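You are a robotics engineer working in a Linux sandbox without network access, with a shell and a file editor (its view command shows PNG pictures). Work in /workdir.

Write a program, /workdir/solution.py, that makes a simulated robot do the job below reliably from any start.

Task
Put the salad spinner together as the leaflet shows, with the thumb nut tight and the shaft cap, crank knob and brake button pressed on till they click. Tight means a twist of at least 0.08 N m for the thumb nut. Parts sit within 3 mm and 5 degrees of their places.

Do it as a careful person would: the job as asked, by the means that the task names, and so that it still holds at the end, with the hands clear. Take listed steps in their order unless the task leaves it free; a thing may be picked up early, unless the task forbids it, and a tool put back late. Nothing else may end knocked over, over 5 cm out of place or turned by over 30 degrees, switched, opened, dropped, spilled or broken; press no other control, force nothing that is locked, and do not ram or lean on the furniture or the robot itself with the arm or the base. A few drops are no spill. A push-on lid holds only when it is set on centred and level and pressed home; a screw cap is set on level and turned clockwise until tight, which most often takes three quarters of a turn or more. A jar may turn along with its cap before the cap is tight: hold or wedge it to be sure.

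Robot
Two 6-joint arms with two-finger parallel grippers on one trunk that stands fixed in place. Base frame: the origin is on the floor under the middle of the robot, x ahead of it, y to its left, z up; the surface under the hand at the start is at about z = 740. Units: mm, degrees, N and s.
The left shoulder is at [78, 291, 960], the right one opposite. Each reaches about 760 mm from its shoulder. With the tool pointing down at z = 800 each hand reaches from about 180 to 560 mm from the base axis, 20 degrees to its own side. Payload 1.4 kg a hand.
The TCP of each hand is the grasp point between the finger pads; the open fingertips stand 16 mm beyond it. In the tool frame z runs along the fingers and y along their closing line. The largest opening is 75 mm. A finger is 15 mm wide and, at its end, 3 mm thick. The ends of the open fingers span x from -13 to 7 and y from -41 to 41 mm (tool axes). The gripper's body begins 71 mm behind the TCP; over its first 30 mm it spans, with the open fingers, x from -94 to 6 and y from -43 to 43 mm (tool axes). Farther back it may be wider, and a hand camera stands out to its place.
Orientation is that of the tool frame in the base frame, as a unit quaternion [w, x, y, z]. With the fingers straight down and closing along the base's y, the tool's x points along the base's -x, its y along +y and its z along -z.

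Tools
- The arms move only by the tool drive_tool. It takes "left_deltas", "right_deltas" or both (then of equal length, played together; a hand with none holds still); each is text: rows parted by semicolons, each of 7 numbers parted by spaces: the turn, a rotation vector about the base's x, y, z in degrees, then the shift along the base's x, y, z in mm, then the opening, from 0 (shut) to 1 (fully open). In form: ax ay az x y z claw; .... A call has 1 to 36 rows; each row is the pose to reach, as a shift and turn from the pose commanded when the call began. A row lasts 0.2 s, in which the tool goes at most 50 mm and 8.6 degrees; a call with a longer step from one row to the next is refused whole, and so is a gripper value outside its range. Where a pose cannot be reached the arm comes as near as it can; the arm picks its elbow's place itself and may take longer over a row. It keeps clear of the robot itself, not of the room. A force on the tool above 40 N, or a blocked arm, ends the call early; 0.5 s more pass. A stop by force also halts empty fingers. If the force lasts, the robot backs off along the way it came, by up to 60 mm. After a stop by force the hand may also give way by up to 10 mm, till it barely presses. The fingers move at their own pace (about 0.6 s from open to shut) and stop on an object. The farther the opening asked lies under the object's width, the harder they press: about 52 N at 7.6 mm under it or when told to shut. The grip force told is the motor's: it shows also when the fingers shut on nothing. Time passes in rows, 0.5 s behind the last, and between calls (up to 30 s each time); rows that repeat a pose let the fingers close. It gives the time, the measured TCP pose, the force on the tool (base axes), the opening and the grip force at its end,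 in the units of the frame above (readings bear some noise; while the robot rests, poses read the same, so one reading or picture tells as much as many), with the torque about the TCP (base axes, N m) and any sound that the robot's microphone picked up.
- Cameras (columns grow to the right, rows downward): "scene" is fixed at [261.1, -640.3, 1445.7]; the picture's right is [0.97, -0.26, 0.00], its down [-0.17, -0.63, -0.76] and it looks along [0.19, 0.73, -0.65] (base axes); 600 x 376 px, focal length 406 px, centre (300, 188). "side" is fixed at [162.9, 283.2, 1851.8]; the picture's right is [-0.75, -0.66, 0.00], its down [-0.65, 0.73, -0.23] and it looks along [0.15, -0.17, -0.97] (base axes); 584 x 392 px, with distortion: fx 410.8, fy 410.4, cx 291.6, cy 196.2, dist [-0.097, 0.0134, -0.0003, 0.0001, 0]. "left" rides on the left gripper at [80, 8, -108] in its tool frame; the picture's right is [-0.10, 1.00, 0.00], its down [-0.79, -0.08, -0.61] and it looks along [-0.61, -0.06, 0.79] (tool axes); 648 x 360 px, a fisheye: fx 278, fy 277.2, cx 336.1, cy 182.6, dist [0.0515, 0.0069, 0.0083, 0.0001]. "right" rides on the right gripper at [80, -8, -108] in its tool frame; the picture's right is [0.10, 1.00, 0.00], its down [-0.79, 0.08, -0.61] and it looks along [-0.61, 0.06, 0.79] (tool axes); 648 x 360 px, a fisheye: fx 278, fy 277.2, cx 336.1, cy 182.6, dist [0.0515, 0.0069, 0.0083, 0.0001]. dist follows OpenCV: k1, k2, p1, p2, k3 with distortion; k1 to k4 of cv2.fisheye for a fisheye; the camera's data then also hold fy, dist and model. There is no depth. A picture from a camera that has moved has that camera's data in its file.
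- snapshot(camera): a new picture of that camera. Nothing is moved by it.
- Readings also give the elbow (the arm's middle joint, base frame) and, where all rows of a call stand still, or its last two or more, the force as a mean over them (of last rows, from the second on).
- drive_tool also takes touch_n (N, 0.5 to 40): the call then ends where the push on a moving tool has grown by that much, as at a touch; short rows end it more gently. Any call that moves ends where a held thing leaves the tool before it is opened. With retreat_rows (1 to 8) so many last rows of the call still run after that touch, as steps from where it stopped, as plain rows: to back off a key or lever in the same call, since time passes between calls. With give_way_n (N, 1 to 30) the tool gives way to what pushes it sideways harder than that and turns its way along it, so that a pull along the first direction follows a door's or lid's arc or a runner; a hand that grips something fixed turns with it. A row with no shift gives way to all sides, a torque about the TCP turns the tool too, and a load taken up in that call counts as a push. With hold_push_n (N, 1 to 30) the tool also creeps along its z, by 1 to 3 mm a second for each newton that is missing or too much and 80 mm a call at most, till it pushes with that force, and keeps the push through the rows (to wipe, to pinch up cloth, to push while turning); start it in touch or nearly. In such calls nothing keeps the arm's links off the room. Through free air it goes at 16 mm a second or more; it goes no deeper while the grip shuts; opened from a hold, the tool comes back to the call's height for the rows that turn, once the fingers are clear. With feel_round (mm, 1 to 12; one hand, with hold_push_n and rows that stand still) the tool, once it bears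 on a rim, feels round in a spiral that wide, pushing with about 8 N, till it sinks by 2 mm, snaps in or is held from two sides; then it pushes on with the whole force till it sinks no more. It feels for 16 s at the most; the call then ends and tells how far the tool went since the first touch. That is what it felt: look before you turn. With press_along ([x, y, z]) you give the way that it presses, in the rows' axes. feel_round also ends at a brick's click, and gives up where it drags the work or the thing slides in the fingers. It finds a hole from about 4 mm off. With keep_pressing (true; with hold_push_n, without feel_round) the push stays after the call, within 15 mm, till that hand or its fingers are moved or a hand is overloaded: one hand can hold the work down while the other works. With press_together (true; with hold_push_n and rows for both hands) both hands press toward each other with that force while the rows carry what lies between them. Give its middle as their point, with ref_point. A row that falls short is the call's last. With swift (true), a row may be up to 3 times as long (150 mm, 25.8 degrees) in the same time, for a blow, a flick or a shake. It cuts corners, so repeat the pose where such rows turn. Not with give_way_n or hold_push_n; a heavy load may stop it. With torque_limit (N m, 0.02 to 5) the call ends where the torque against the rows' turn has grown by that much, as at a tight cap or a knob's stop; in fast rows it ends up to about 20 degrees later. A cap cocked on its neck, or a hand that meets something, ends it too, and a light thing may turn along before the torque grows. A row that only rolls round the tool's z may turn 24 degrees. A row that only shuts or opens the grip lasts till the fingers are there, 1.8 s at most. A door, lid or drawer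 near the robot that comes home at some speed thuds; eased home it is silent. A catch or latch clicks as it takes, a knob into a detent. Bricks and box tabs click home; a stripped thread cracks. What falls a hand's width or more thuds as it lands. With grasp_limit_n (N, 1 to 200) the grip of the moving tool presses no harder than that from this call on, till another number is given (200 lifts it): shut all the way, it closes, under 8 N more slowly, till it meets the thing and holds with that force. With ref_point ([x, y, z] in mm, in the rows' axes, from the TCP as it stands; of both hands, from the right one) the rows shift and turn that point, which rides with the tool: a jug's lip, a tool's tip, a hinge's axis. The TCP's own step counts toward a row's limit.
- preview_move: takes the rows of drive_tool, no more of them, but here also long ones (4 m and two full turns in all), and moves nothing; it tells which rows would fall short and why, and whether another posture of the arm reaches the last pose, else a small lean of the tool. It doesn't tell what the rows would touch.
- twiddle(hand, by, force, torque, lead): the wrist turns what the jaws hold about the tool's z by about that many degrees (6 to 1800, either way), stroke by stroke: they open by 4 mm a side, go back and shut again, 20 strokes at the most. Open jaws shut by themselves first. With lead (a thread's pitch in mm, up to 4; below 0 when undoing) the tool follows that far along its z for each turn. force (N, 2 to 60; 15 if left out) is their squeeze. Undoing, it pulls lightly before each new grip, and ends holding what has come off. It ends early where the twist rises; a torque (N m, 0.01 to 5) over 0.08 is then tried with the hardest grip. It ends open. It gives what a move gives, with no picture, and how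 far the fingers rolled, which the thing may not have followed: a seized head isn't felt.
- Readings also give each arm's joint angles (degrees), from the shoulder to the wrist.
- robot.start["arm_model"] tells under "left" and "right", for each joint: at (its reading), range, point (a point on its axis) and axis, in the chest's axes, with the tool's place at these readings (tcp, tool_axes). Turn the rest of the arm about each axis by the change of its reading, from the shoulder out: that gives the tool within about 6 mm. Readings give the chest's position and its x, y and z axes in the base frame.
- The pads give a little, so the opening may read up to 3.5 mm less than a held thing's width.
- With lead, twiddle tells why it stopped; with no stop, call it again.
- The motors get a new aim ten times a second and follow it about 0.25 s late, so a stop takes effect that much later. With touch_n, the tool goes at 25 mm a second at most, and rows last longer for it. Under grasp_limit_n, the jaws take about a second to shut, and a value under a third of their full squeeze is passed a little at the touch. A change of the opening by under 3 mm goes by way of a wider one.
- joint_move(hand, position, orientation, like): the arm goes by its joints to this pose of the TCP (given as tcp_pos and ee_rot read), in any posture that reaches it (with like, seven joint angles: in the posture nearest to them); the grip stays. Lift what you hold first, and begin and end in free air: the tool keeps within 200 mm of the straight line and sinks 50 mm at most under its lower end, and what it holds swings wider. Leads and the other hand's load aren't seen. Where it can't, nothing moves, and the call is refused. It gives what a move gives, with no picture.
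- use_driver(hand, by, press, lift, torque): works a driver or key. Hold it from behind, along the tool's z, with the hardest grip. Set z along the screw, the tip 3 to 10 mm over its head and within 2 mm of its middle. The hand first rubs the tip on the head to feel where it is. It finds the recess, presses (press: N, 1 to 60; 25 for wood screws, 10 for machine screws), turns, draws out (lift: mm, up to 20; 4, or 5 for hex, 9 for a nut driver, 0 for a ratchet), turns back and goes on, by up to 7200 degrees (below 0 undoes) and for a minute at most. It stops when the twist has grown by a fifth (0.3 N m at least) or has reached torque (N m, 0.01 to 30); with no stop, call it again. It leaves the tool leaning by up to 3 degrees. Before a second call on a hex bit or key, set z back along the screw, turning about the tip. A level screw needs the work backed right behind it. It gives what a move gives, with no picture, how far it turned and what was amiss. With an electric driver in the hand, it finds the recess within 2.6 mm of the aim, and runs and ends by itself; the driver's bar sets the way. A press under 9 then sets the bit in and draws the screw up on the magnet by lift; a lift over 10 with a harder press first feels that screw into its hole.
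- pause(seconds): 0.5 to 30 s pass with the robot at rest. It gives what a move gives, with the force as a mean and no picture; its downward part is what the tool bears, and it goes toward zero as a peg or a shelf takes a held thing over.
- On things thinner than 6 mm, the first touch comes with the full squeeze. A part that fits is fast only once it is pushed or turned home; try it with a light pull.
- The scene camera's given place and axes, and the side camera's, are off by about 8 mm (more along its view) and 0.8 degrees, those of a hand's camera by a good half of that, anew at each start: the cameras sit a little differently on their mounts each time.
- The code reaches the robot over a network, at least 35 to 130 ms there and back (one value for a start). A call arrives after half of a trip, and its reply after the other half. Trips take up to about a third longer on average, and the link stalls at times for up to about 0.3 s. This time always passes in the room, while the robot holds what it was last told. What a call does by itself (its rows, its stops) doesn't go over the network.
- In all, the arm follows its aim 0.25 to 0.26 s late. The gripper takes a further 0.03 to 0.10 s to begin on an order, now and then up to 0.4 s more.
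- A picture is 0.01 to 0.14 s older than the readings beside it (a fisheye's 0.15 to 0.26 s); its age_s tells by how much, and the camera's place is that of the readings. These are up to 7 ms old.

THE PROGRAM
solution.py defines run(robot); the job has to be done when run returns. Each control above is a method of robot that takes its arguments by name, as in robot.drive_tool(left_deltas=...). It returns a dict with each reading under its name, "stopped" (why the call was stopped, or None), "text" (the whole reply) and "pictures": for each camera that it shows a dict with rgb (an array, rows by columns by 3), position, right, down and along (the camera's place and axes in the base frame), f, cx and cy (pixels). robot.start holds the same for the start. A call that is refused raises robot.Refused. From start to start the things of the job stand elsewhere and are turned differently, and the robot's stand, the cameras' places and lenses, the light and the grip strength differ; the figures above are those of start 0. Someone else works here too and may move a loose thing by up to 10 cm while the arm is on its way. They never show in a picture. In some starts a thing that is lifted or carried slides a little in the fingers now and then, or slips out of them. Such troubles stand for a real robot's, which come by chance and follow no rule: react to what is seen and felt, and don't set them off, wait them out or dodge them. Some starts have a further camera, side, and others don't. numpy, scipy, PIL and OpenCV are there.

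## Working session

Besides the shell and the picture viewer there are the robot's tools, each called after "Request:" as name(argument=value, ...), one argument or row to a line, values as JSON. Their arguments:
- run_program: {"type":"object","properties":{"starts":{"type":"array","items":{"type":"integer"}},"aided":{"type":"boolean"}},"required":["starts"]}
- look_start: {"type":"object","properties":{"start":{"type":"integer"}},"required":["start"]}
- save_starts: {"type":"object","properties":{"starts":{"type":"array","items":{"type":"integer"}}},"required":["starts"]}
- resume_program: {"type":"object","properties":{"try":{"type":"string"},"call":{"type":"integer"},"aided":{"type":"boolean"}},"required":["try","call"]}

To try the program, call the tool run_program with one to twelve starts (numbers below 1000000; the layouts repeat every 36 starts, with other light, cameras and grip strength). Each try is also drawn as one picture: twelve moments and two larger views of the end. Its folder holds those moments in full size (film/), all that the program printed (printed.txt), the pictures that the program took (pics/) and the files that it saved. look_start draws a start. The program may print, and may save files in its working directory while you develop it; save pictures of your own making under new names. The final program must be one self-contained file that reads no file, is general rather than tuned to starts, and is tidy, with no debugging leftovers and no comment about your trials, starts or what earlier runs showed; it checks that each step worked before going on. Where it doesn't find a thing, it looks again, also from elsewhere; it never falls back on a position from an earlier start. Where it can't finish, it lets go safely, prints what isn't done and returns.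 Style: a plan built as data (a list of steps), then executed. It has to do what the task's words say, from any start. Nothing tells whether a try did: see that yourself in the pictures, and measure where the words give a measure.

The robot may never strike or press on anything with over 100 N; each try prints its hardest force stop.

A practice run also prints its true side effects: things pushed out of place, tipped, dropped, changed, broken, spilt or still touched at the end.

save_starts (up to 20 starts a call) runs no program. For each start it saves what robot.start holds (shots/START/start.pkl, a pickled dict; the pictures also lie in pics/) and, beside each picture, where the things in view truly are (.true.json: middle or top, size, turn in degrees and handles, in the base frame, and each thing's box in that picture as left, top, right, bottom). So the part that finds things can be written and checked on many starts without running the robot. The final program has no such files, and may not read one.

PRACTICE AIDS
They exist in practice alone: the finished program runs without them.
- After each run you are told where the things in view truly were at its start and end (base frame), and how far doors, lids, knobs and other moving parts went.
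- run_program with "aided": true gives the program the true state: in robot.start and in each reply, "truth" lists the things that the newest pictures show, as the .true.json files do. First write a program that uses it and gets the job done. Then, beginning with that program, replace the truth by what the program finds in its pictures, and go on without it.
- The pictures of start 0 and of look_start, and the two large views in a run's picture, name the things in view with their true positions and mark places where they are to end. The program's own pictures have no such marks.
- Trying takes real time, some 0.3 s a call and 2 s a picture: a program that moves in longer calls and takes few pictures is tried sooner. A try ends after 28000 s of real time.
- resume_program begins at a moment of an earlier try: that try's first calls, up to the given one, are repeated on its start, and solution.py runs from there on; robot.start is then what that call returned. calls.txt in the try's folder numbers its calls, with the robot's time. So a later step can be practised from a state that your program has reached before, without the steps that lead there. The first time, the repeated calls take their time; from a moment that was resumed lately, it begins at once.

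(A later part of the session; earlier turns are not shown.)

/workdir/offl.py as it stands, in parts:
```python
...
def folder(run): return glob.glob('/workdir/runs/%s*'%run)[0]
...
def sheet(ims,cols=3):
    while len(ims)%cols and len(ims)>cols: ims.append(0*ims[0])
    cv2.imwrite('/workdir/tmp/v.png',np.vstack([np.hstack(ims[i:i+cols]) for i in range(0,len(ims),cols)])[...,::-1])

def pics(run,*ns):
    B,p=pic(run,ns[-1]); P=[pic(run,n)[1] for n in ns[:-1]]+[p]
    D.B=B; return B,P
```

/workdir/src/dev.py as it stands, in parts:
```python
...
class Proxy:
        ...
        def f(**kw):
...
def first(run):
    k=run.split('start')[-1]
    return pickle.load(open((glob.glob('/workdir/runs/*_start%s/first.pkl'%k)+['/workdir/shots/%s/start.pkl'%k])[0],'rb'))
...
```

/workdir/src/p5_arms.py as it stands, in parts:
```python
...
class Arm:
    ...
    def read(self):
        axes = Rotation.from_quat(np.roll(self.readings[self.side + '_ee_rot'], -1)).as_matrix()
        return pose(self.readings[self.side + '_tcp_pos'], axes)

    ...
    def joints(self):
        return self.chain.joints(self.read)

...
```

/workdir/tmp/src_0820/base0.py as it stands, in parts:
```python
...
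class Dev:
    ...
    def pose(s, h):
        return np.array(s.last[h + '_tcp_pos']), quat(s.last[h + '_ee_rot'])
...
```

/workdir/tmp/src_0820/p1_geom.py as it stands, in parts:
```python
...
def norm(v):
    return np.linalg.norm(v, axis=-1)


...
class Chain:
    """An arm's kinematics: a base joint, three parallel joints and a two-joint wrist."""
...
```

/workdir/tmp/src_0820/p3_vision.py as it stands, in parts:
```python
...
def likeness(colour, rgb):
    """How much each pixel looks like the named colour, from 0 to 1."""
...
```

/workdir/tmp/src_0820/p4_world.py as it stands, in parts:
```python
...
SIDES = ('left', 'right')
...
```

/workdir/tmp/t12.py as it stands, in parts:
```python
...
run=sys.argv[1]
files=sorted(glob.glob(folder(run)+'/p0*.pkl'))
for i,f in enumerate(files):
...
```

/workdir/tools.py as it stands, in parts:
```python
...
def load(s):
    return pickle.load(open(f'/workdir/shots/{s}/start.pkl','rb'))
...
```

```bash
cd /workdir; cat offl.py | head -40; ls runs/039_start92 | grep "^o03[2-9]"; sed -n 214,222p runs/039_start92/log.txt | cut -c1-250; sed -n 30,42p runs/039_start92/log.txt | cut -c1-250; python3 - <<'EOF'
import cv2,glob,numpy as np
fs=[sorted(glob.glob('/workdir/runs/039_start92/o%04d_*.jpg'%n))[0] for n in (334,345,350,357,364,374)]
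ims=[cv2.resize(cv2.imread(f),(648,360),interpolation=cv2.INTER_AREA)[::-1,::-1] for f in fs]
cv2.imwrite('/workdir/tmp/v.png',np.vstack([np.hstack(ims[i:i+2]) for i in (0,2,4)]))
EOF
```

```text
# offline access to a run's pictures and states
import sys,pickle,glob,numpy as np
src=''.join(open(f).read() for f in sorted(glob.glob('/workdir/src/p*.py')))+open('/workdir/src/dev.py').read()
exec(compile(src,'sol','exec'))
D.log=sys.stdout
class Fake:
    Refused=ValueError
def folder(run): return glob.glob('/workdir/runs/%s*'%run)[0]
def builder(s,run):
    r=Fake(); r.start=first(folder(run)); B=Builder(r); restore(B,s); D.B=B; return B
def at(run,tag): return builder(pickle.load(open(folder(run)+'/state_%s.pkl'%tag,'rb')),run)
def pic(run,n,B=None):
    d=pickle.load(open(glob.glob(folder(run)+'/p%04d_*.pkl'%n)[0],'rb')); B2=builder(d['state'],run)
    p=Picture(d['pic'],d['side'],dict(B2.world.stances),B2.arms[SIDES.index(d['side'])].mount,B2.world.gains[d['side']]); p.n=n
    return B2,p
def show(W,pics,belief=None,crop=None,k=2,dots=True):
    ims=[]
    for p in pics:
        S=W.sight(p,belief); im=(255*(cv2.resize(p.rgb,None,fx=k,fy=k,interpolation=cv2.INTER_CUBIC).clip(0,255)/255)**.8).astype(np.uint8)
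        for n in (list(W.bodies)+[(p.side,1),(p.side,-1)])*dots:
            P,uv,nm,c=S.outline(n)
            if not len(P): continue
            off,w=p.edges(uv,nm,c,1.5)
            for (u,v),o,ww in zip(uv,off,w): cv2.circle(im,(int(((u+.5)*k-.5)*16),int(((v+.5)*k-.5)*16)),20,(0,255,255) if ww>.15 and abs(o)<.8 else (255,0,255),-1,cv2.LINE_AA,4)
        if crop is not None:
            u,v=(S.project(np.array(crop,float)[None])[0]*k).astype(int); im=cv2.getRectSubPix(im,(600,450),(float(u),float(v)))
        ims.append(im)
    return ims
def sheet(ims,cols=3):
    while len(ims)%cols and len(ims)>cols: ims.append(0*ims[0])
    cv2.imwrite('/workdir/tmp/v.png',np.vstack([np.hstack(ims[i:i+cols]) for i in range(0,len(ims),cols)])[...,::-1])

def pics(run,*ns):
    B,p=pic(run,ns[-1]); P=[pic(run,n)[1] for n in ns[:-1]]+[p]
    D.B=B; return B,P
o0321_right.jpg
o0322_left.jpg
o0329_right.jpg
o0330_left.jpg
o0334_right.jpg
o0345_right.jpg
o0350_right.jpg
o0357_left.jpg
o0364_right.jpg
o0374_right.jpg
o0379_right.jpg
o0381_right.jpg
o0383_right.jpg
o0391_left.jpg
o0398_right.jpg
[330 1007s] == checkpoint tighten call 330
[330 1007s]   strokes left 21.12 (96, 'pitch 51')
[330 1007s]   strokes right 17.44 (120, 'pitch 42')
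[334 1019s]   update ['r'] lid:0.85/129 board:0.75/11 wheel:0.69/86 gear:0.69/19 cap:0.76/30 nut:0.72/47 f:0.66/31 f:0.67/31
[336 1024s]   settled [ 0.  -0.4  0.1] trim [-0.01  0.01 -0.35  0.32  0.13 -0.12]
[340 1042s]   fingers 0 23.10 tool [563.1 -27.8 920.3]
[342 1088s]   press 6 {'torque_limit': 0.2} turn off [0.4 0.4 5.3] F [5.6, 2.1, 1.6] w 23.10 
[344 1096s]   stroke 150.45 False above 5.28 nut E[540.2 -35.  885.3] y53 t0.5  lid E[538.8  10.8 860.3] y-89 t0.2  T [-0.02, -0.01]
[345 1099s]   search lid 1 [(0.41, array([517.,  34., 752.])), (0.19, array([673., 109., 752.]))]
[24 62s] move basket left last cost 1.00 site (0, 0, 42) pick [10. 47. 80. 29. 89. -1.] pitch 24 goal [537.  10. 761.] [31. 62. 49. 45. 88. -2.] pitch 24 tilt 0 yaw -23
[29 79s]   update ['l'] lid:0.85/136 basket:0.78/82 bowl:0.80/117 board:0.54/7 f:0.14/27 f:0.10/27
[31 83s]   settled [-0.9  0.  -1.5] trim [ 0.06 -0.08 -0.2   0.09  0.09 -0.17]
[33 86s]   fingers 0 19.80 tool [547.7 216.1 803.5]
[34 89s] took basket E[548.9 214.7 833.7] y-0 t1.3  w 19.80
[37 99s]   watch 2 [410.3 -73.3 938.4] [ 34.  -2. 128.  -3.  91.   4.]
[39 102s]   update ['l', 'r'] lid:0.82/84 bowl:0.37/126 board:0.83/60 disc:0.72/94 f:0.64/31 f:0.73/31
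[39 102s]   in hand basket E[533.2  10.3 898.2] y-23 t3.6  miss [-1.6 -1.5 99.8] | bowl E[537.   10.4 799.8] y-0 t0.4 
[40 103s] REFUSED drive_tool row 1 steps farther than a row can; nothing moved
[40 103s] TROUBLE the robot refused a move: row 1 steps farther than a row can; nothing moved
[50 123s]   update ['l'] lid:0.79/174 disc:0.86/48 bowl:0.79/73 board:0.89/60 f:0.60/31 f:0.59/31
[52 128s]   update ['l'] lid:0.87/156 bowl:0.84/96 board:0.74/32 f:0.80/31 f:0.63/31
[52 128s]   search basket 2 [(0.6, array([480., 167., 752.])), (0.06, array([504.,  44., 752.]))]
```

View /workdir/tmp/v.png

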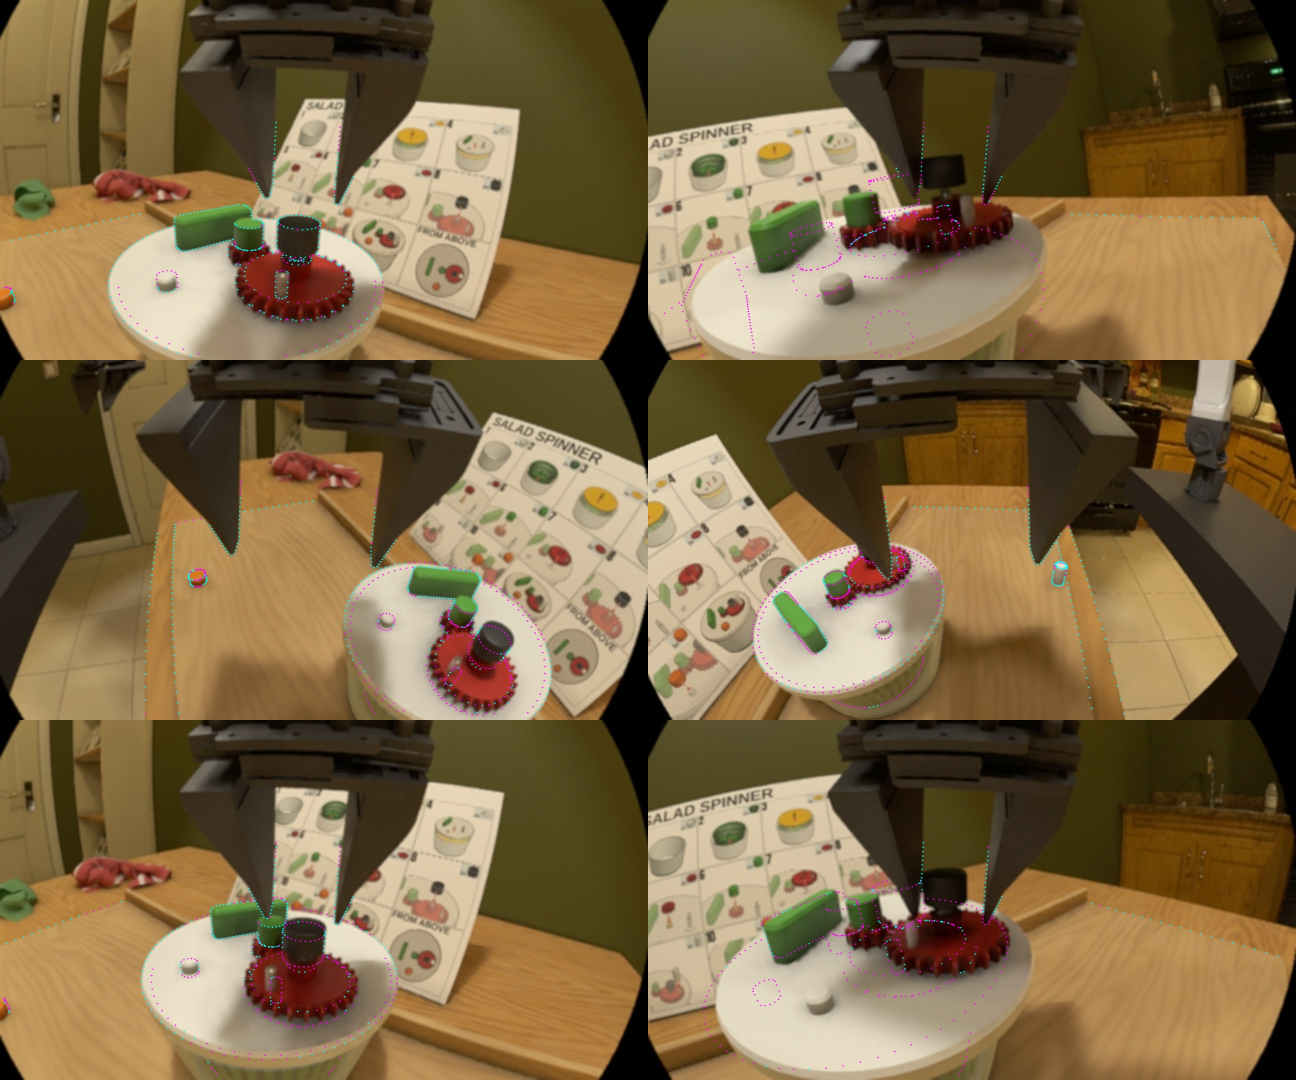

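```bash
cd /workdir; python3 - <<'EOF'
import pickle,numpy as np
C=pickle.load(open('runs/039_start92/calls.pkl','rb'))
for n,name,kw,r in C:
    if 331<=n<=346 or 363<=n<=374:
        s='right'
        print(n,name,{k:(v if k[-6:]!='deltas' else len(v.split(';'))) for k,v in kw.items() if k not in('position','orientation','like','press_along')},'t',r['time'],r[s+'_tcp_pos'],'F',r[s+'_contact_force'],'w',r[s+'_width'],r['stopped'],r.get('heard'))
EOF
```

```text
331 drive_tool {'left_deltas': 16} t 658.5 [529.2, -22.1, 953.1] F [-1.9, -1.6, -0.6] w 35.9 None None
332 drive_tool {'left_deltas': 15} t 662.1 [529.3, -22.2, 953.2] F [-1.9, -1.6, -0.6] w 35.9 None None
333 drive_tool {'right_deltas': 5} t 664.0 [526.5, -25.9, 940.2] F [1.9, 1.3, 0.3] w 34.8 None NoneTraceback (most recent call last):
  File "<stdin>", line 6, in <module>
KeyError: 'time'
```

```bash
cd /workdir; python3 - <<'EOF'
import pickle,numpy as np
C=pickle.load(open('runs/039_start92/calls.pkl','rb'))
for n,name,kw,r in C:
    if (333<=n<=346 or 363<=n<=374) and 'time' in r:
        s='right'
        print(n,name,{k:(v if k[-6:]!='deltas' else len(v.split(';'))) for k,v in kw.items() if k not in('position','orientation','like','press_along')},'t',r['time'],r[s+'_tcp_pos'],'F',r[s+'_contact_force'],'w',r[s+'_width'],r[s+'_joint angles'],r['stopped'],r.get('heard'))
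for n,name,kw,r in C:
    if n in(338,339):
        print(n,np.array([x.split() for x in kw['right_deltas'].split(';')],float).round(1))
EOF
```

```text
333 drive_tool {'right_deltas': 5} t 664.0 [526.5, -25.9, 940.2] F [1.9, 1.3, 0.3] w 34.8 [30.2, 28.6, 0.0, 88.6, 14.7, 90.3, 4.4] None None
335 drive_tool {'right_deltas': 9} t 666.5 [525.8, -24.7, 937.9] F [-0.6, 0.4, 0.2] w 34.8 [30.2, 28.7, 0.0, 88.8, 14.5, 90.1, 4.8] None None
336 drive_tool {'right_deltas': 9} t 668.9 [526.8, -25.4, 940.2] F [0.5, 0.3, 1.0] w 34.8 [30.2, 28.6, 0.0, 88.6, 14.7, 90.5, 4.5] None None
337 drive_tool {'right_deltas': 3} t 670.0 [525.7, -24.9, 914.6] F [-0.3, 0.1, -0.5] w 34.8 [30.3, 30.3, 0.0, 91.7, 10.3, 90.2, 4.5] None None
338 drive_tool {'right_deltas': 10} t 672.6 [530.8, -30.7, 914.3] F [-1.4, -1.0, -0.2] w 34.8 [23.8, 36.2, 0.0, 80.3, 24.3, 62.5, -31.3] None None
339 drive_tool {'right_deltas': 10} t 675.4 [552.8, -26.4, 931.3] F [-3.2, -1.4, 3.5] w 35.1 [20.8, 61.8, 0.0, 27.2, 72.9, 47.3, -78.0] None None
340 drive_tool {'right_deltas': 1, 'grasp_limit_n': 26} t 676.7 [562.6, -19.5, 931.6] F [-12.2, -4.9, 2.8] w 23.1 [20.8, 62.3, 0.0, 27.4, 69.3, 46.5, -76.9] None None
341 drive_tool {'right_deltas': 3} t 677.9 [548.1, -25.7, 889.9] F [-6.6, -0.9, 2.4] w 23.2 [20.9, 64.8, 0.0, 30.2, 70.7, 47.2, -76.2] None None
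342 drive_tool {'right_deltas': 35, 'hold_push_n': 6, 'torque_limit': 0.2} t 686.2 [509.9, -42.9, 894.3] F [5.6, 2.1, 1.6] w 23.1 [38.8, 38.4, 0.0, 79.8, 39.4, 133.2, 86.3] None None
343 joint_move {'hand': 'right'} t 687.0 [517.5, -42.1, 900.7] F [0.2, -1.2, -0.5] w 23.1 [38.7, 38.3, 0.0, 79.7, 37.6, 134.4, 86.5] None None
344 drive_tool {'right_deltas': 1} t 688.0 [517.7, -40.9, 899.5] F [0.9, -0.6, -0.2] w 35.1 [38.7, 38.6, 0.0, 79.1, 38.0, 134.0, 86.7] None None
346 drive_tool {'right_deltas': 10} t 692.1 [520.8, -19.1, 904.8] F [1.3, 3.3, -0.1] w 35.3 [38.1, 41.1, 0.0, 72.0, 36.7, 123.8, 52.6] None None
363 drive_tool {'right_deltas': 12} t 735.3 [545.6, -45.7, 936.1] F [2.1, 0.2, 0.8] w 34.8 [27.5, 39.6, 0.0, 66.0, 37.8, 90.7, 4.6] None None
365 drive_tool {'right_deltas': 9} t 738.7 [545.5, -47.5, 938.3] F [0.7, 0.3, 0.5] w 34.8 [27.2, 39.0, 0.0, 66.6, 37.5, 90.3, 4.2] None None
366 drive_tool {'right_deltas': 9} t 741.1 [546.4, -46.9, 942.9] F [-0.4, -0.5, 1.5] w 34.8 [27.2, 39.0, 0.0, 65.6, 38.3, 90.3, 4.4] None None
367 drive_tool {'right_deltas': 3} t 742.2 [545.9, -45.7, 917.9] F [0.3, -0.3, 1.0] w 34.8 [27.4, 39.6, 0.0, 70.4, 33.0, 90.4, 4.4] None None
368 drive_tool {'right_deltas': 11} t 745.0 [562.2, -50.1, 928.2] F [-5.7, -1.0, -0.4] w 35.2 [21.6, 60.0, 0.0, 28.7, 70.8, 60.5, -65.8] None None
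369 drive_tool {'right_deltas': 1, 'grasp_limit_n': 26} t 746.4 [573.7, -48.4, 930.6] F [-10.3, -5.9, 4.5] w 23.3 [21.3, 61.4, 0.0, 26.0, 69.8, 60.3, -66.3] None None
370 drive_tool {'right_deltas': 3} t 747.8 [557.7, -53.7, 893.3] F [-16.7, -6.2, -0.5] w 22.9 [21.6, 63.0, 0.0, 30.0, 70.6, 60.8, -65.5] None None
371 drive_tool {'right_deltas': 21, 'hold_push_n': 6, 'torque_limit': 0.2} t 754.6 [527.3, -49.7, 897.6] F [3.5, 2.6, -0.2] w 22.9 [32.8, 40.9, 0.0, 71.3, 43.9, 118.8, 74.0] None None
372 joint_move {'hand': 'right'} t 755.3 [527.7, -50.0, 896.9] F [-2.3, -1.8, -1.2] w 22.9 [32.8, 40.8, 0.0, 71.7, 43.3, 118.8, 73.6] None None
373 drive_tool {'right_deltas': 1} t 756.3 [527.6, -49.2, 897.9] F [-1.3, -0.8, -0.1] w 35.4 [32.9, 40.8, 0.0, 71.6, 43.5, 118.9, 74.0] None None
338 [[ 0.   0.   0.   0.   0.   0.   0.5]
 [-0.9 -0.8  7.4  3.5 -3.7  2.8  0.5]
 [-1.4 -1.  11.2  3.7 -4.3  2.5  0.5]
 [-1.7 -1.3 14.9  3.9 -4.8  2.4  0.5]
 [-2.2 -1.4 18.7  4.2 -5.4  2.   0.5]
 [-2.5 -1.7 22.4  4.5 -5.9  1.8  0.5]
 [-2.9 -1.8 26.2  4.8 -6.4  1.2  0.5]
 [-3.2 -2.1 29.9  5.1 -6.9  0.9  0.5]
 [-3.7 -2.2 33.7  5.6 -7.4  0.2  0.5]
 [-3.9 -2.4 37.4  5.9 -7.8 -0.2  0.5]]
339 [[-0.5 -0.1  3.8  0.5 -0.4 -0.8  0.5]
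 [-0.7 -0.3  7.5  0.8 -0.8 -1.3  0.5]
 [-1.2 -0.4 11.2  1.4 -1.2 -2.2  0.5]
 [-1.5 -0.6 14.9  1.7 -1.5 -2.7  0.5]
 [-2.  -0.7 18.7  2.4 -1.8 -3.7  0.5]
 [-2.2 -0.9 22.4  2.5 -2.1 -4.3  0.5]
 [-2.6 -1.  26.1  3.5 -2.2 -5.2  0.5]
 [-2.9 -1.1 29.9  3.3 -2.5 -6.   0.5]
 [-3.5 -1.3 37.3  3.8 -2.9 -7.9  0.5]
 [-3.5 -1.3 37.3  3.8 -2.9 -7.9  0.5]]
```

```bash
cd /workdir; cat > tmp/t20.py <<'EOF'
exec(open('/workdir/offl.py').read())
import os
for run in sys.argv[1:]:
    C=pickle.load(open(folder(run)+'/calls.pkl','rb')); st=first(folder(run))
    ch={s:Chain(st['arm_model'][s],st['chest position']) for s in SIDES}
    def rd(r,s): return pose(r[s+'_tcp_pos'],Rotation.from_quat(np.roll(r[s+'_ee_rot'],-1)).as_matrix())
    aim={s:None for s in SIDES}; out=[]
    for n,name,kw,r in C:
        if name=='joint_move':
            aim[kw['hand']]=pose(kw['position'],Rotation.from_quat(np.roll(kw['orientation'],-1)).as_matrix())
        if name=='drive_tool':
            s='left' if 'left_deltas' in kw else 'right'
            if aim[s] is None and n<3: aim[s]=rd(st,s)
            rows=np.array([x.split() for x in kw[s+'_deltas'].split(';')],float)
            if aim[s] is None or 'hold_push_n' in kw or r['stopped']: aim[s]=None; continue
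            P=pose(aim[s][:3,3]+rows[:,3:6],Rotation.from_rotvec(rows[:,:3],degrees=True).as_matrix()@aim[s][:3,:3])
            J=ch[s].joints(np.r_[aim[s][None],P]); aim[s]=P[-1]; R=rd(r,s); j=ch[s].joints(R)
            way=norm(rows[-1,3:6]); turn=norm(rows[-1,:3])
            if way<25 and turn>20: out.append((n,s[0],len(rows),J[-1].round(),abs(np.diff(J,axis=0)).max(0).round(1),(j-J[-1]).round(1),(R-P[-1])[:3,3].round()))
    print(run,len(out))
    for o in out[:int(os.environ.get('N',8))]: print('  ',*o)
EOF
python3 tmp/t20.py 039_start92 039_start85 038 037 031 2>&1 | cut -c1-200; grep -v "settled" runs/039_start100/log.txt | cut -c1-220 | sed 's/  */ /g' | grep -A28 "checkpoint gear"
```

```text
Traceback (most recent call last):
  File "/workdir/tmp/t20.py", line 17, in <module>
    J=ch[s].joints(np.r_[aim[s][None],P]); aim[s]=P[-1]; R=rd(r,s); j=ch[s].joints(R)
  File "sol", line 157, in joints
  File "sol", line 46, in about
TypeError: 'numpy.float64' object is not callable
[120 322s] == checkpoint gear call 120
[125 339s] update ['l'] basket:0.88/38 board:0.83/49 f:0.81/31 f:0.84/31
[128 349s] update ['l'] lid:0.84/41 disc:0.08/29 basket:0.86/45 board:0.82/35 f:0.82/31 f:0.84/31
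[128 350s] choose gear 0.80 lead 0.44
[128 350s] located gear E[437.5 82.9 758.2] y-6 t0.4 
[128 350s] move gear left last cost 5.04 site (0, 0, 7.5) pick [ 29. 33. 121. -11. 84. -3.] pitch 37 goal [591. 16. 850.] [28. 56. 52. 35. 86. -0.] pitch 37 tilt 0 yaw -1
[131 365s] search gear 1 [(0.58, array([483., 23., 752.])), (0.04, array([336., -52., 740.]))]
[131 365s] update ['l'] disc:0.24/25 basket:0.76/67 board:0.82/50 f:0.78/31 f:0.83/31
[131 365s] TROUBLE the gear does not lie as it seemed
[134 372s] update ['l'] lid:0.85/92 disc:0.20/14 basket:0.88/44 board:0.75/22 f:0.80/31 f:0.85/31
[142 394s] update ['r'] lid:0.81/60 basket:0.71/18 board:0.85/42 f:0.82/31 f:0.76/31
[142 395s] choose gear 0.83 lead 0.41
[142 395s] located gear E[491.4 8.3 758.5] y-11 t0.1 
[142 395s] move gear right last cost 8.02 site (0, 0, 7.5) pick [ 42. 47. 100. -8. 116. 25.] pitch 47 goal [590. 15. 851.] [ 33. 50. 67. 16. 103. 11.] pitch 47 tilt 1 yaw -1
[146 407s] update ['r'] disc:0.00/11 basket:0.69/53 board:0.67/13 gear:0.53/53 f:0.63/31 f:0.72/31
[149 418s] fingers 0 27.50 tool [483.6 7.6 768.8]
[150 420s] took gear E[491.4 7.5 789.2] y-11 t0.1 w 27.50
[150 421s] TROUBLE no free way for the right arm
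[150 421s] TROUBLE no free way for the right arm
[150 421s] TROUBLE no free way for the right arm
[150 422s] TROUBLE no free way for the right arm
[150 422s] TROUBLE no free way for the right arm
[150 422s] TROUBLE no free way for the right arm
[150 423s] TROUBLE no free way for the right arm
[150 423s] TROUBLE no free way for the right arm
[150 424s] TROUBLE no free way for the right arm
[150 424s] TROUBLE no free way for the right arm
[150 424s] TROUBLE no free way for the right arm
[150 424s] TROUBLE the gear could not be brought home
```

```bash
cd /workdir; sed -i 's/way=norm(rows\[-1,3:6\]); turn=norm(rows\[-1,:3\])/wy=norm(rows[-1,3:6]); tn=norm(rows[-1,:3])/; s/if way<25 and turn>20/if wy<25 and tn>20/' tmp/t20.py; N=7 python3 tmp/t20.py 039_start92 039_start85 038 037 031 2>&1 | cut -c1-200; sed -n 118,185p src/p1_geom.py
```

```text
039_start92 13
   149 r 11 [ 41.  34.  96.  41. 102.  59.] [0.4 0.9 0.2 0.8 1.5 7. ] [-0.1  0.3 -0.1  0.2  0.  -0. ] [-0. -1. -2.]
   150 r 10 [ 43.  34.  96.  46. 110.  98.] [0.2 0.1 0.1 0.8 1.4 6.7] [-0.   0.2  0.1  0.1 -0.3 -0.4] [-1. -1. -2.]
   152 r 10 [ 42.  25. 112.  21. 105.  54.] [0.4 1.3 2.5 4.  0.8 6.8] [ 0.1  0.5 -0.5  0.5  0.6  0.4] [ 0. -0. -2.]
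   262 r 11 [-27.  17. 128.  25.  85. -34.] [0.2 0.8 1.  0.7 0.9 6.5] [-0.3 -0.4  0.4 -0.5  0.  -0.1] [-1. -2.  1.]
   266 r 11 [-45.  33. 113.  48.  72.  20.] [1.1 0.8 0.5 1.  0.5 5.5] [ 0.1 -0.1 -0.  -0.1  0.3 -0.1] [ 0. -1.  0.]
   281 r 11 [-19.  30. 101.  31.  68. -27.] [1.3 2.1 2.1 3.1 4.3 5.9] [-0.1 -0.4  0.2 -0.1 -0.1  0.1] [-0. -1.  2.]
   282 r 10 [-12.  36.  93.  36.  90.   3.] [1.3 1.9 2.9 4.6 4.2 5.8] [-0.1 -0.4  0.2 -0.2 -0.2 -0.2] [ 0. -1.  2.]
039_start85 32
   156 l 13 [ 7. 42. 87. 45. 75. 31.] [1.1 2.3 3.5 4.2 2.  3.8] [ 0.  -0.2  0.1  0.   0.1 -0.2] [-0.  0.  1.]
   157 l 13 [-0. 59. 67. 67. 63. 55.] [1.1 2.3 3.4 4.1 1.9 3.7] [ 0.1 -0.6  0.3 -0.1  0.2 -0.1] [ 0. -0.  3.]
   161 l 10 [ 8. 47. 79. 54. 76. 24.] [1.2 1.4 1.7 2.2 1.9 4.5] [-0.1  0.5 -0.3  0.3 -0.1  0.2] [-1.  0. -2.]
   162 l 10 [15. 38. 88. 41. 88. -2.] [1.2 1.4 1.6 2.2 1.9 4.4] [-0.3  0.6 -0.5  0.4 -0.4  0.1] [ 0.  1. -2.]
   251 r 13 [ 42.  14. 133.  28.  75. -66.] [0.6 3.1 1.9 4.2 1.7 6.8] [-0.  -0.4  0.1  0.1  0.  -0.2] [1. 0. 2.]
   280 r 11 [-34.  20. 125.  29.  86. -33.] [0.3 0.7 0.9 0.7 0.9 6.5] [-0.1 -0.5  0.2 -0.1 -0.   0.1] [ 0. -1.  2.]
   284 r 13 [-33.  12. 131.  35. 102.  60.] [0.  0.5 0.6 0.1 1.2 7. ] [-0.2  0.2 -0.2 -0.1 -0.2 -0.2] [ 0. -1. -0.]
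038 43
   120 l 11 [ 26.  24. 118.  42.  76. -59.] [0.2 0.  0.  0.3 1.3 7. ] [-0.1 -0.2  0.3 -0.5  0.1  0.1] [ 1.  0. -0.]
   121 l 11 [ 25.  24. 118.  44.  70. -94.] [0.1 0.  0.  0.2 1.  5.2] [ 0.1 -0.   0.2 -0.4  0.3  0.3] [ 0.  0. -1.]
   149 l 10 [ 47.  39.  89.  62. 100. -23.] [1.3 2.2 2.7 3.3 1.9 3.9] [ 0.1  0.5 -0.4  0.4  0.2 -0.1] [-0.  0. -1.]
   152 l 11 [ 42.  28. 107.  45. 102.  52.] [0.3 0.9 0.5 0.8 1.5 6.9] [-0.2  0.2  0.  -0.1 -0.1 -0.2] [ 0.  1. -1.]
   153 l 10 [ 43.  28. 108.  49. 110.  91.] [0.2 0.1 0.1 0.8 1.5 6.7] [-0.1  0.1 -0.   0.1 -0.3 -0.1] [-1.  0. -1.]
   155 l 13 [ 40.  22. 118.  30.  97.  34.] [0.5 0.7 1.2 2.3 1.5 6.7] [ 0.2  0.1 -0.1  0.2  0.4  0.2] [-1.  0. -0.]
   205 l 12 [ 44.  34. 100.  41.  90.  -2.] [0.9 3.1 4.5 5.  0.9 4.5] [ 0.1 -0.2 -0.2  0.1  0.1  0.1] [ 1. -2.  2.]
037 61
   289 r 11 [26. 46. 75. 46. 87.  2.] [0.9 2.8 6.3 7.4 3.5 4.2] [ 0.1 -0.3  0.2 -0.3  0.2 -0. ] [1. 1. 2.]
   336 r 5 [ 23.  70.  26.  33.  66. -16.] [ 1.5  5.2 10.5  7.2  7.   6.2] [-0.1 -1.6  0.6 -2.3  0.1 -0.1] [ 7.  1. 20.]
   343 r 9 [ 23.  68.  31.  31.  67. -16.] [1.5 4.2 8.6 6.2 7.  6.1] [ 0.1 -2.2  4.9 -2.8 -0.1  0.3] [-4.  1. -2.]
   350 r 9 [ 23.  68.  29.  32.  66. -16.] [1.5 4.5 9.2 6.6 7.  6.1] [ 0.2 -2.2  2.8 -2.4  0.2  0.2] [ 1.  3. 11.]
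   357 r 9 [ 23.  68.  30.  31.  66. -16.] [1.5 4.3 8.8 6.3 7.  6.1] [-0.  -1.3  0.6 -0.8 -0.2 -0.1] [ 2.  1. 13.]
   364 r 9 [ 23.  66.  33.  30.  66. -16.] [1.5 3.9 7.9 5.9 7.  6.1] [ 0.1 -1.1  2.  -1.1  0.1 -0. ] [-1.  0.  2.]
   371 r 9 [ 23.  67.  33.  30.  66. -16.] [1.5 3.9 8.  5.9 7.  6.1] [ 0.1 -1.   2.6 -1.5 -0.2  0.3] [-3.  1. -2.]
031 34
   125 l 12 [-40.  17. 128.  38.  97.  50.] [0.6 0.2 0.2 0.  0.4 6.5] [-0.   0.1 -0.2  0.   0.  -0.3] [ 0.  1. -0.]
   141 l 10 [-37.  52.  70.  63.  78.  27.] [1.1 1.5 1.8 2.3 2.  4.5] [-0.2  0.3 -0.2  0.3 -0.   0.1] [-2.  1. -1.]
   142 l 10 [-30.  43.  81.  49.  90.   0.] [1.1 1.4 1.8 2.3 1.9 4.5] [-0.1  0.3 -0.   0.1 -0.1  0.1] [-1. -1. -2.]
   208 l 11 [ 22.  27.  82.  63.  93. -34.] [0.7 1.3 1.7 1.9 0.6 5.8] [ 0.3  0.3 -0.2  0.4  0.3 -0.1] [-1. -1. -1.]
   209 l 10 [18. 19. 91. 52. 89. -1.] [0.7 1.3 1.5 1.9 0.6 5.6] [ 0.2  0.3 -0.1  0.   0.3 -0.1] [ 0. -1. -1.]
   216 l 13 [ 38.   9. 111.  63.  82. -68.] [0.3 0.1 0.1 0.4 0.9 6.6] [-0.2  0.1 -0.1 -0.2  0.2  0. ] [ 2.  1. -0.]
   310 l 15 [22. 37. 72. 75. 98. 94.] [0.7 1.1 0.5 0.9 1.  7.6] [ 0.1  0.3 -0.1 -0.1  0.  -0.2] [ 0. -0. -2.]
    def __init__(self, model, chest):
        self.limits = np.array(model['range'], float)[self.USED] + [5, -5]
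        at = np.array(model['at'])[self.USED]
        moved, points, axes = np.eye(4), [], []
        for joint, change in zip(self.USED, self.REST - at):
            point, axis = np.add(model['point'][joint], chest), unit(np.array(model['axis'][joint]))
            points.append(carry(moved, point))
            axes.append(moved[:3, :3] @ axis)
            moved = moved @ spun(np.eye(4), point, about(axis, change))
        self.signs = np.sign((np.array(axes) * self.IDEAL).sum(1))
        self.points = np.array(points)
        self.points[:, 1] = self.points[0, 1]
        self.points[4:, 0], self.points[4:, 2] = points[5][0], points[4][2]
        self.home = pose(carry(moved, np.add(model['tcp'], chest)), tool_axes(0, 0))
        self.base = self.points[0] * [1, 1, 0]

    def links(self, joints):
        """A point on each joint's axis, the axes and the tool's pose."""
        points, axes, moved = [], [], np.eye(4)
        for i, (point, axis) in enumerate(zip(self.points, self.IDEAL * self.signs[:, None])):
            rotation = about(axis, joints[..., i] - self.REST[i])
            moved = moved @ pose(point - rotation @ point, rotation)
            points.append(moved[..., :3, :3] @ point + moved[..., :3, 3])
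            axes.append(moved[..., :3, :3] @ axis)
        return np.stack(points, -2), np.stack(axes, -2), moved @ self.home

    def tool(self, joints):
        return self.links(joints)[2]

    def twists(self, joints):
        """The tool's twist for a degree of each joint."""
        points, axes, _ = self.links(joints)
        return np.c_[np.cross(points, axes), axes].T * math.radians(1)

    def joints(self, tool):
        """Joint angles for tool poses; out of reach, the elbow comes out as zero or less."""
        moved = tool @ inverse(self.home)
        centre = moved[..., :3, :3] @ self.points[5] + moved[..., :3, 3] - self.base
        swing = heading(centre)
        wrist = about(Z, -swing) @ moved[..., :3, :3]
        pitch = np.arctan2(wrist[..., 0, 2], wrist[..., 2, 2])
        flat = (self.points - self.base) @ [1j, 0, 1]
        upper, fore = flat[2] - flat[1], flat[3] - flat[2]
        goal = (1j * norm(centre[..., :2]) + centre[..., 2]
                - (flat[5] - flat[3]) * np.exp(1j * pitch) - flat[1])
        cosine = (abs(goal) ** 2 - abs(upper) ** 2 - abs(fore) ** 2) / (2 * abs(upper * fore))
        elbow = np.arccos(np.clip(cosine, -1, 1)) - np.angle(fore / upper)
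        shoulder = np.angle(goal / (upper + fore * np.exp(1j * elbow)))
        angles = np.degrees([np.radians(swing), shoulder, elbow, pitch - shoulder - elbow,
                             np.arcsin(np.clip(-wrist[..., 1, 2], -1, 1)),
                             np.arctan2(wrist[..., 1, 0], wrist[..., 1, 1])])
        result = np.moveaxis(angles, 0, -1) * self.signs + self.REST
        result[..., 2] = np.where(cosine < 1, result[..., 2], -1)
        return result

    def margin(self, joints):
        """Degrees left to the nearest joint limit or to a stretched elbow."""
        room = np.minimum(joints - self.limits[:, 0], self.limits[:, 1] - joints).min(-1)
        return np.minimum(room, joints[..., 2] - 22)

    def weight_torques(self, joints):
        points, axes, tool = self.links(joints)
        masses = [(1, 1.4, points[..., 1:3, :].mean(-2, keepdims=True)), (3, .5, points[..., 4:5, :]),
                  (2, 1., points[..., 2:4, :].mean(-2, keepdims=True)), (5, .9, carry(tool, [[-30, 0, -95]]))]
        return sum((np.arange(6) <= last) * mass * -9.81e-3 * np.cross(axes, centre - points)[..., 2]
                   for last, mass, centre in masses)
```

```bash
cd /workdir; N=100 python3 tmp/t20.py 039_start92 039_start85 038 037 031 2>&1 | cut -c1-200 > tmp/o.txt; awk '/^0/{print;k=0;next} $1>330{k++; if(k<=7)print}' tmp/o.txt; grep -h "strokes" runs/03[1789]*/log.txt
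```

```text
039_start92 13
   338 r 10 [ 24.  37.  80.  25.  62. -31.] [1.8 1.1 2.1 2.6 6.  7.1] [ 0.1 -0.4  0.3 -0.2  0.   0.1] [-0.  1.  3.]
   339 r 10 [ 21.  64.  27.  77.  48. -78.] [ 0.5 10.4 20.1 16.5  2.2 10.1] [-0.1 -2.8  0.7 -5.  -0.9 -0. ] [18.  8. 28.]
   347 r 10 [30. 30. 92. 10. 90.  4.] [1.4 1.9 3.5 4.2 6.  7.4] [-0.1 -0.3  0.6  3.2  1.4  0.1] [ -9. -11. -10.]
   368 r 11 [ 22.  63.  27.  75.  60. -66.] [ 0.8  7.2 14.1 11.1  4.7  8.7] [ 0.  -2.9  2.2 -4.1  0.1  0.3] [11.  4. 19.]
   584 r 15 [ 23.  50.  42.  55.  77. -20.] [0.7 0.4 1.2 1.4 3.9 6. ] [ 0.2 -0.4  0.2 -0.3  0.3  0.3] [-0.  1.  3.]
039_start85 32
   335 l 14 [36. 49. 53. 76. 87. -1.] [0.7 1.5 2.4 1.  0.3 7.9] [-0.1  0.  -0.1 -0.  -0.1 -0.3] [1. 0. 0.]
   336 l 14 [30. 35. 77. 66. 87. 90.] [0.7 1.5 2.4 1.  0.  7.5] [ 0.1  0.6 -0.6  0.5  0.1 -0.2] [-0. -1. -2.]
   343 l 14 [36. 49. 53. 76. 87. -1.] [0.7 1.9 2.7 1.1 0.3 7.9] [ 0.2  0.1 -0.6  0.5  0.2 -0. ] [-0. -1.  2.]
   344 l 14 [30. 35. 77. 66. 87. 90.] [0.7 1.5 2.4 1.  0.  7.5] [ 0.2  0.6 -0.5  0.3  0.2 -0. ] [-0. -1. -2.]
   351 l 14 [36. 49. 53. 76. 87. -1.] [0.7 1.9 2.4 1.  0.5 7.9] [ 0.1 -0.4  0.3 -0.2  0.  -0.1] [-0. -1.  2.]
   352 l 14 [30. 35. 77. 66. 87. 90.] [0.7 1.5 2.4 1.  0.  7.5] [ 0.1  0.1  0.2 -0.1  0.2 -0.3] [-1.  0. -2.]
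   359 l 14 [36. 49. 54. 75. 87. -1.] [0.7 1.5 2.4 1.  0.4 7.7] [ 0.1 -0.3  0.1 -0.1  0.1 -0.4] [-0. -0.  2.]
038 43
   349 r 12 [ 28.  59.  34.  80.  66. -77.] [0.8 4.1 7.8 7.  3.7 8.2] [ 0.1 -1.2  2.1 -1.4  0.1  0.1] [-0.  1.  1.]
   356 r 11 [31. 42. 66. 46. 90.  0.] [0.5 5.2 8.9 7.7 3.3 8.6] [ 0.   0.4 -0.2  0.2  0.   0. ] [-0. -0. -3.]
   357 r 11 [ 28.  59.  34.  80.  66. -77.] [0.5 4.  7.7 6.9 3.3 8.2] [ 0.  -0.4  0.4 -0.4  0.1  0.2] [0. 0. 1.]
   364 r 11 [31. 41. 67. 45. 90.  0.] [0.5 5.1 8.8 7.6 3.3 8.4] [0.1 0.4 0.  0.  0.2 0.1] [-1.  0. -3.]
   365 r 11 [ 28.  59.  35.  79.  66. -77.] [0.5 3.9 7.5 6.8 3.3 8.2] [ 0.1 -0.4  0.7 -0.5  0.1  0.2] [-0.  1.  0.]
   372 r 11 [31. 41. 67. 45. 90.  0.] [0.5 4.6 8.5 7.5 3.3 8.1] [-0.   0.3  0.2 -0.1 -0.   0.2] [-1. -0. -3.]
   373 r 11 [ 28.  58.  36.  79.  66. -77.] [0.5 3.8 7.3 6.7 3.3 8.2] [ 0.1 -0.2 -0.  -0.1  0.1  0.1] [0. 1. 2.]
037 61
   336 r 5 [ 23.  70.  26.  33.  66. -16.] [ 1.5  5.2 10.5  7.2  7.   6.2] [-0.1 -1.6  0.6 -2.3  0.1 -0.1] [ 7.  1. 20.]
   343 r 9 [ 23.  68.  31.  31.  67. -16.] [1.5 4.2 8.6 6.2 7.  6.1] [ 0.1 -2.2  4.9 -2.8 -0.1  0.3] [-4.  1. -2.]
   350 r 9 [ 23.  68.  29.  32.  66. -16.] [1.5 4.5 9.2 6.6 7.  6.1] [ 0.2 -2.2  2.8 -2.4  0.2  0.2] [ 1.  3. 11.]
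   357 r 9 [ 23.  68.  30.  31.  66. -16.] [1.5 4.3 8.8 6.3 7.  6.1] [-0.  -1.3  0.6 -0.8 -0.2 -0.1] [ 2.  1. 13.]
   364 r 9 [ 23.  66.  33.  30.  66. -16.] [1.5 3.9 7.9 5.9 7.  6.1] [ 0.1 -1.1  2.  -1.1  0.1 -0. ] [-1.  0.  2.]
   371 r 9 [ 23.  67.  33.  30.  66. -16.] [1.5 3.9 8.  5.9 7.  6.1] [ 0.1 -1.   2.6 -1.5 -0.2  0.3] [-3.  1. -2.]
   378 r 9 [ 23.  66.  34.  29.  66. -16.] [1.5 3.7 7.6 5.7 7.  6.1] [ 0.  -1.2  3.  -1.4 -0.1  0.3] [-3. -0. -4.]
031 34
   331 l 14 [22. 37. 74. 73. 98. 94.] [0.3 1.1 0.8 0.9 1.  7.6] [ 0.1  0.1  0.3 -0.6 -0.1 -0.3] [ 0. -1. -2.]
   337 l 14 [25. 40. 70. 66. 89. -1.] [0.5 1.1 1.6 1.7 1.  8. ] [ 0.1 -0.  -0.  -0.1 -0.1 -0.1] [ 0. -1.  0.]
   338 l 14 [22. 36. 75. 73. 98. 94.] [0.3 1.1 0.8 0.9 1.  7.6] [ 0.2  0.4 -0.2  0.2 -0.  -0. ] [-1. -1. -1.]
   344 l 14 [25. 40. 70. 66. 89. -1.] [0.5 1.3 1.6 1.6 1.  8. ] [ 0.2 -0.1  0.4 -0.3 -0.2 -0.2] [-1. -1. -1.]
   345 l 14 [22. 36. 75. 73. 98. 94.] [0.3 1.1 0.8 0.9 1.  7.6] [ 0.   0.6 -0.6  0.3 -0.1 -0. ] [ 0. -1. -2.]
   351 l 14 [25. 40. 70. 66. 90. -1.] [0.7 1.4 1.9 1.9 1.  8. ] [ 0.1  0.  -0.1 -0.  -0.2 -0.3] [-0. -1.  0.]
   352 l 14 [22. 36. 75. 73. 98. 94.] [0.3 1.1 0.8 0.9 1.  7.6] [ 0.1  0.2 -0.  -0.2 -0.  -0.2] [ 0. -1. -1.]
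[301 857s]   strokes left 11.45 (156, 'pitch 8')
[301 858s]   strokes right 19.36 (108, 'pitch 51')
[328 748s]   strokes left 50.11 (36, 'pitch 51')
[328 748s]   strokes right 49.78 (36, 'pitch 51')
[340 932s]   strokes left 20.71 (96, 'pitch 47')
[340 932s]   strokes right 16.20 (120, 'pitch 24')
[310 962s]   strokes left 11.11 (156, 'pitch 0')
[310 962s]   strokes right 14.17 (132, 'pitch 16')
[330 1007s]   strokes left 21.12 (96, 'pitch 51')
[330 1007s]   strokes right 17.44 (120, 'pitch 42')
[357 1158s]   strokes left 23.57 (84, 'pitch 51')
[357 1158s]   strokes right 17.83 (108, 'pitch 31')
```

```bash
cd /workdir; sed -n 1,40p src/p3_vision.py; ls runs/039_start92 | grep "^p04[3-9]" | tr '\n' ' '; cat > tmp/t21.py <<'EOF'
exec(open('/workdir/offl.py').read())
run='039_start92'
ns=[int(f.split('/p')[-1][:4]) for f in sorted(glob.glob(folder(run)+'/p0*.pkl'))]
ns=[n for n in ns if n in (350,357,433,435,466,473)]
B,P=pics(run,*ns); ims=[]
for p in P:
    ims+=[cv2.resize(a,(432,240))[::-1,::-1] for a in (p.rgb.clip(0,255).astype(np.uint8),np.repeat((255*likeness('white',p.rgb)).astype(np.uint8)[...,None],3,2))]
sheet(ims,4)
EOF
python3 tmp/t21.py
```

```text
# ---------------------------------------------------------------- pictures

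WOOD = np.log([208., 156., 89.])


def ramp(value, low, high):
    return np.clip((value - low) / (high - low), 0, 1)


def likeness(colour, rgb):
    """How much each pixel looks like the named colour, from 0 to 1."""
    logs = np.log(rgb + 8) - WOOD
    warm, deep = logs[..., 0] - logs[..., 1], logs[..., 1] - logs[..., 2]
    bright, greenish = np.log(rgb.max(-1) + 8) - WOOD[0], deep / 2 - warm
    if colour == 'green':
        return ramp(-warm, .14, .3) * ramp(greenish, .15, .3)
    if colour == 'yellow':
        return ramp(deep, .2, .4) * ramp(greenish, .1, .25) * ramp(warm, -.38, -.24)
    if colour == 'red':
        return ramp(warm - deep, .25, .55) * ramp(warm, 0, .15)
    if colour == 'orange':
        return ramp(warm - .25 * np.minimum(deep, .6) + .15 * bright, .08, .28) * ramp(deep - warm, -.5, -.3)
    if colour == 'tinted':
        return ramp(greenish, .04, .15)
    neutral = ramp(-abs(greenish), -.25, -.13)
    if colour == 'black':
        return ramp(-bright - .8 * np.minimum(deep, 0), .7, 1.2) * neutral
    return ramp(-deep, .1, .3) * ramp(bright, -1., -.6) * neutral


def pixels(image, spots):
    flat = np.asarray(spots, np.float32).reshape(-1, 2)
    padded = np.resize(flat, (len(flat) // 512 + 1, 512, 2))
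    values = cv2.remap(image, padded, None, cv2.INTER_LINEAR, borderMode=cv2.BORDER_REPLICATE)
    return values.reshape((-1,) + image.shape[2:])[:len(flat)].reshape(spots.shape[:-1] + image.shape[2:])


class Picture:
    """A hand camera's picture, with the stances of both arms when it was taken."""

p0430_right.pkl p0433_right.pkl p0435_right.pkl p0440_left.pkl p0442_left.pkl p0444_left.pkl p0446_left.pkl p0448_left.pkl p0452_right.pkl p0454_right.pkl p0456_right.pkl p0458_right.pkl p0460_right.pkl p0466_left.pkl p0473_right.pkl p0480_left.pkl p0482_left.pkl p0485_left.pkl p0487_left.pkl p0489_left.pkl p0491_left.pkl p0495_right.pkl p0497_right.pkl p0499_right.pkl 
```

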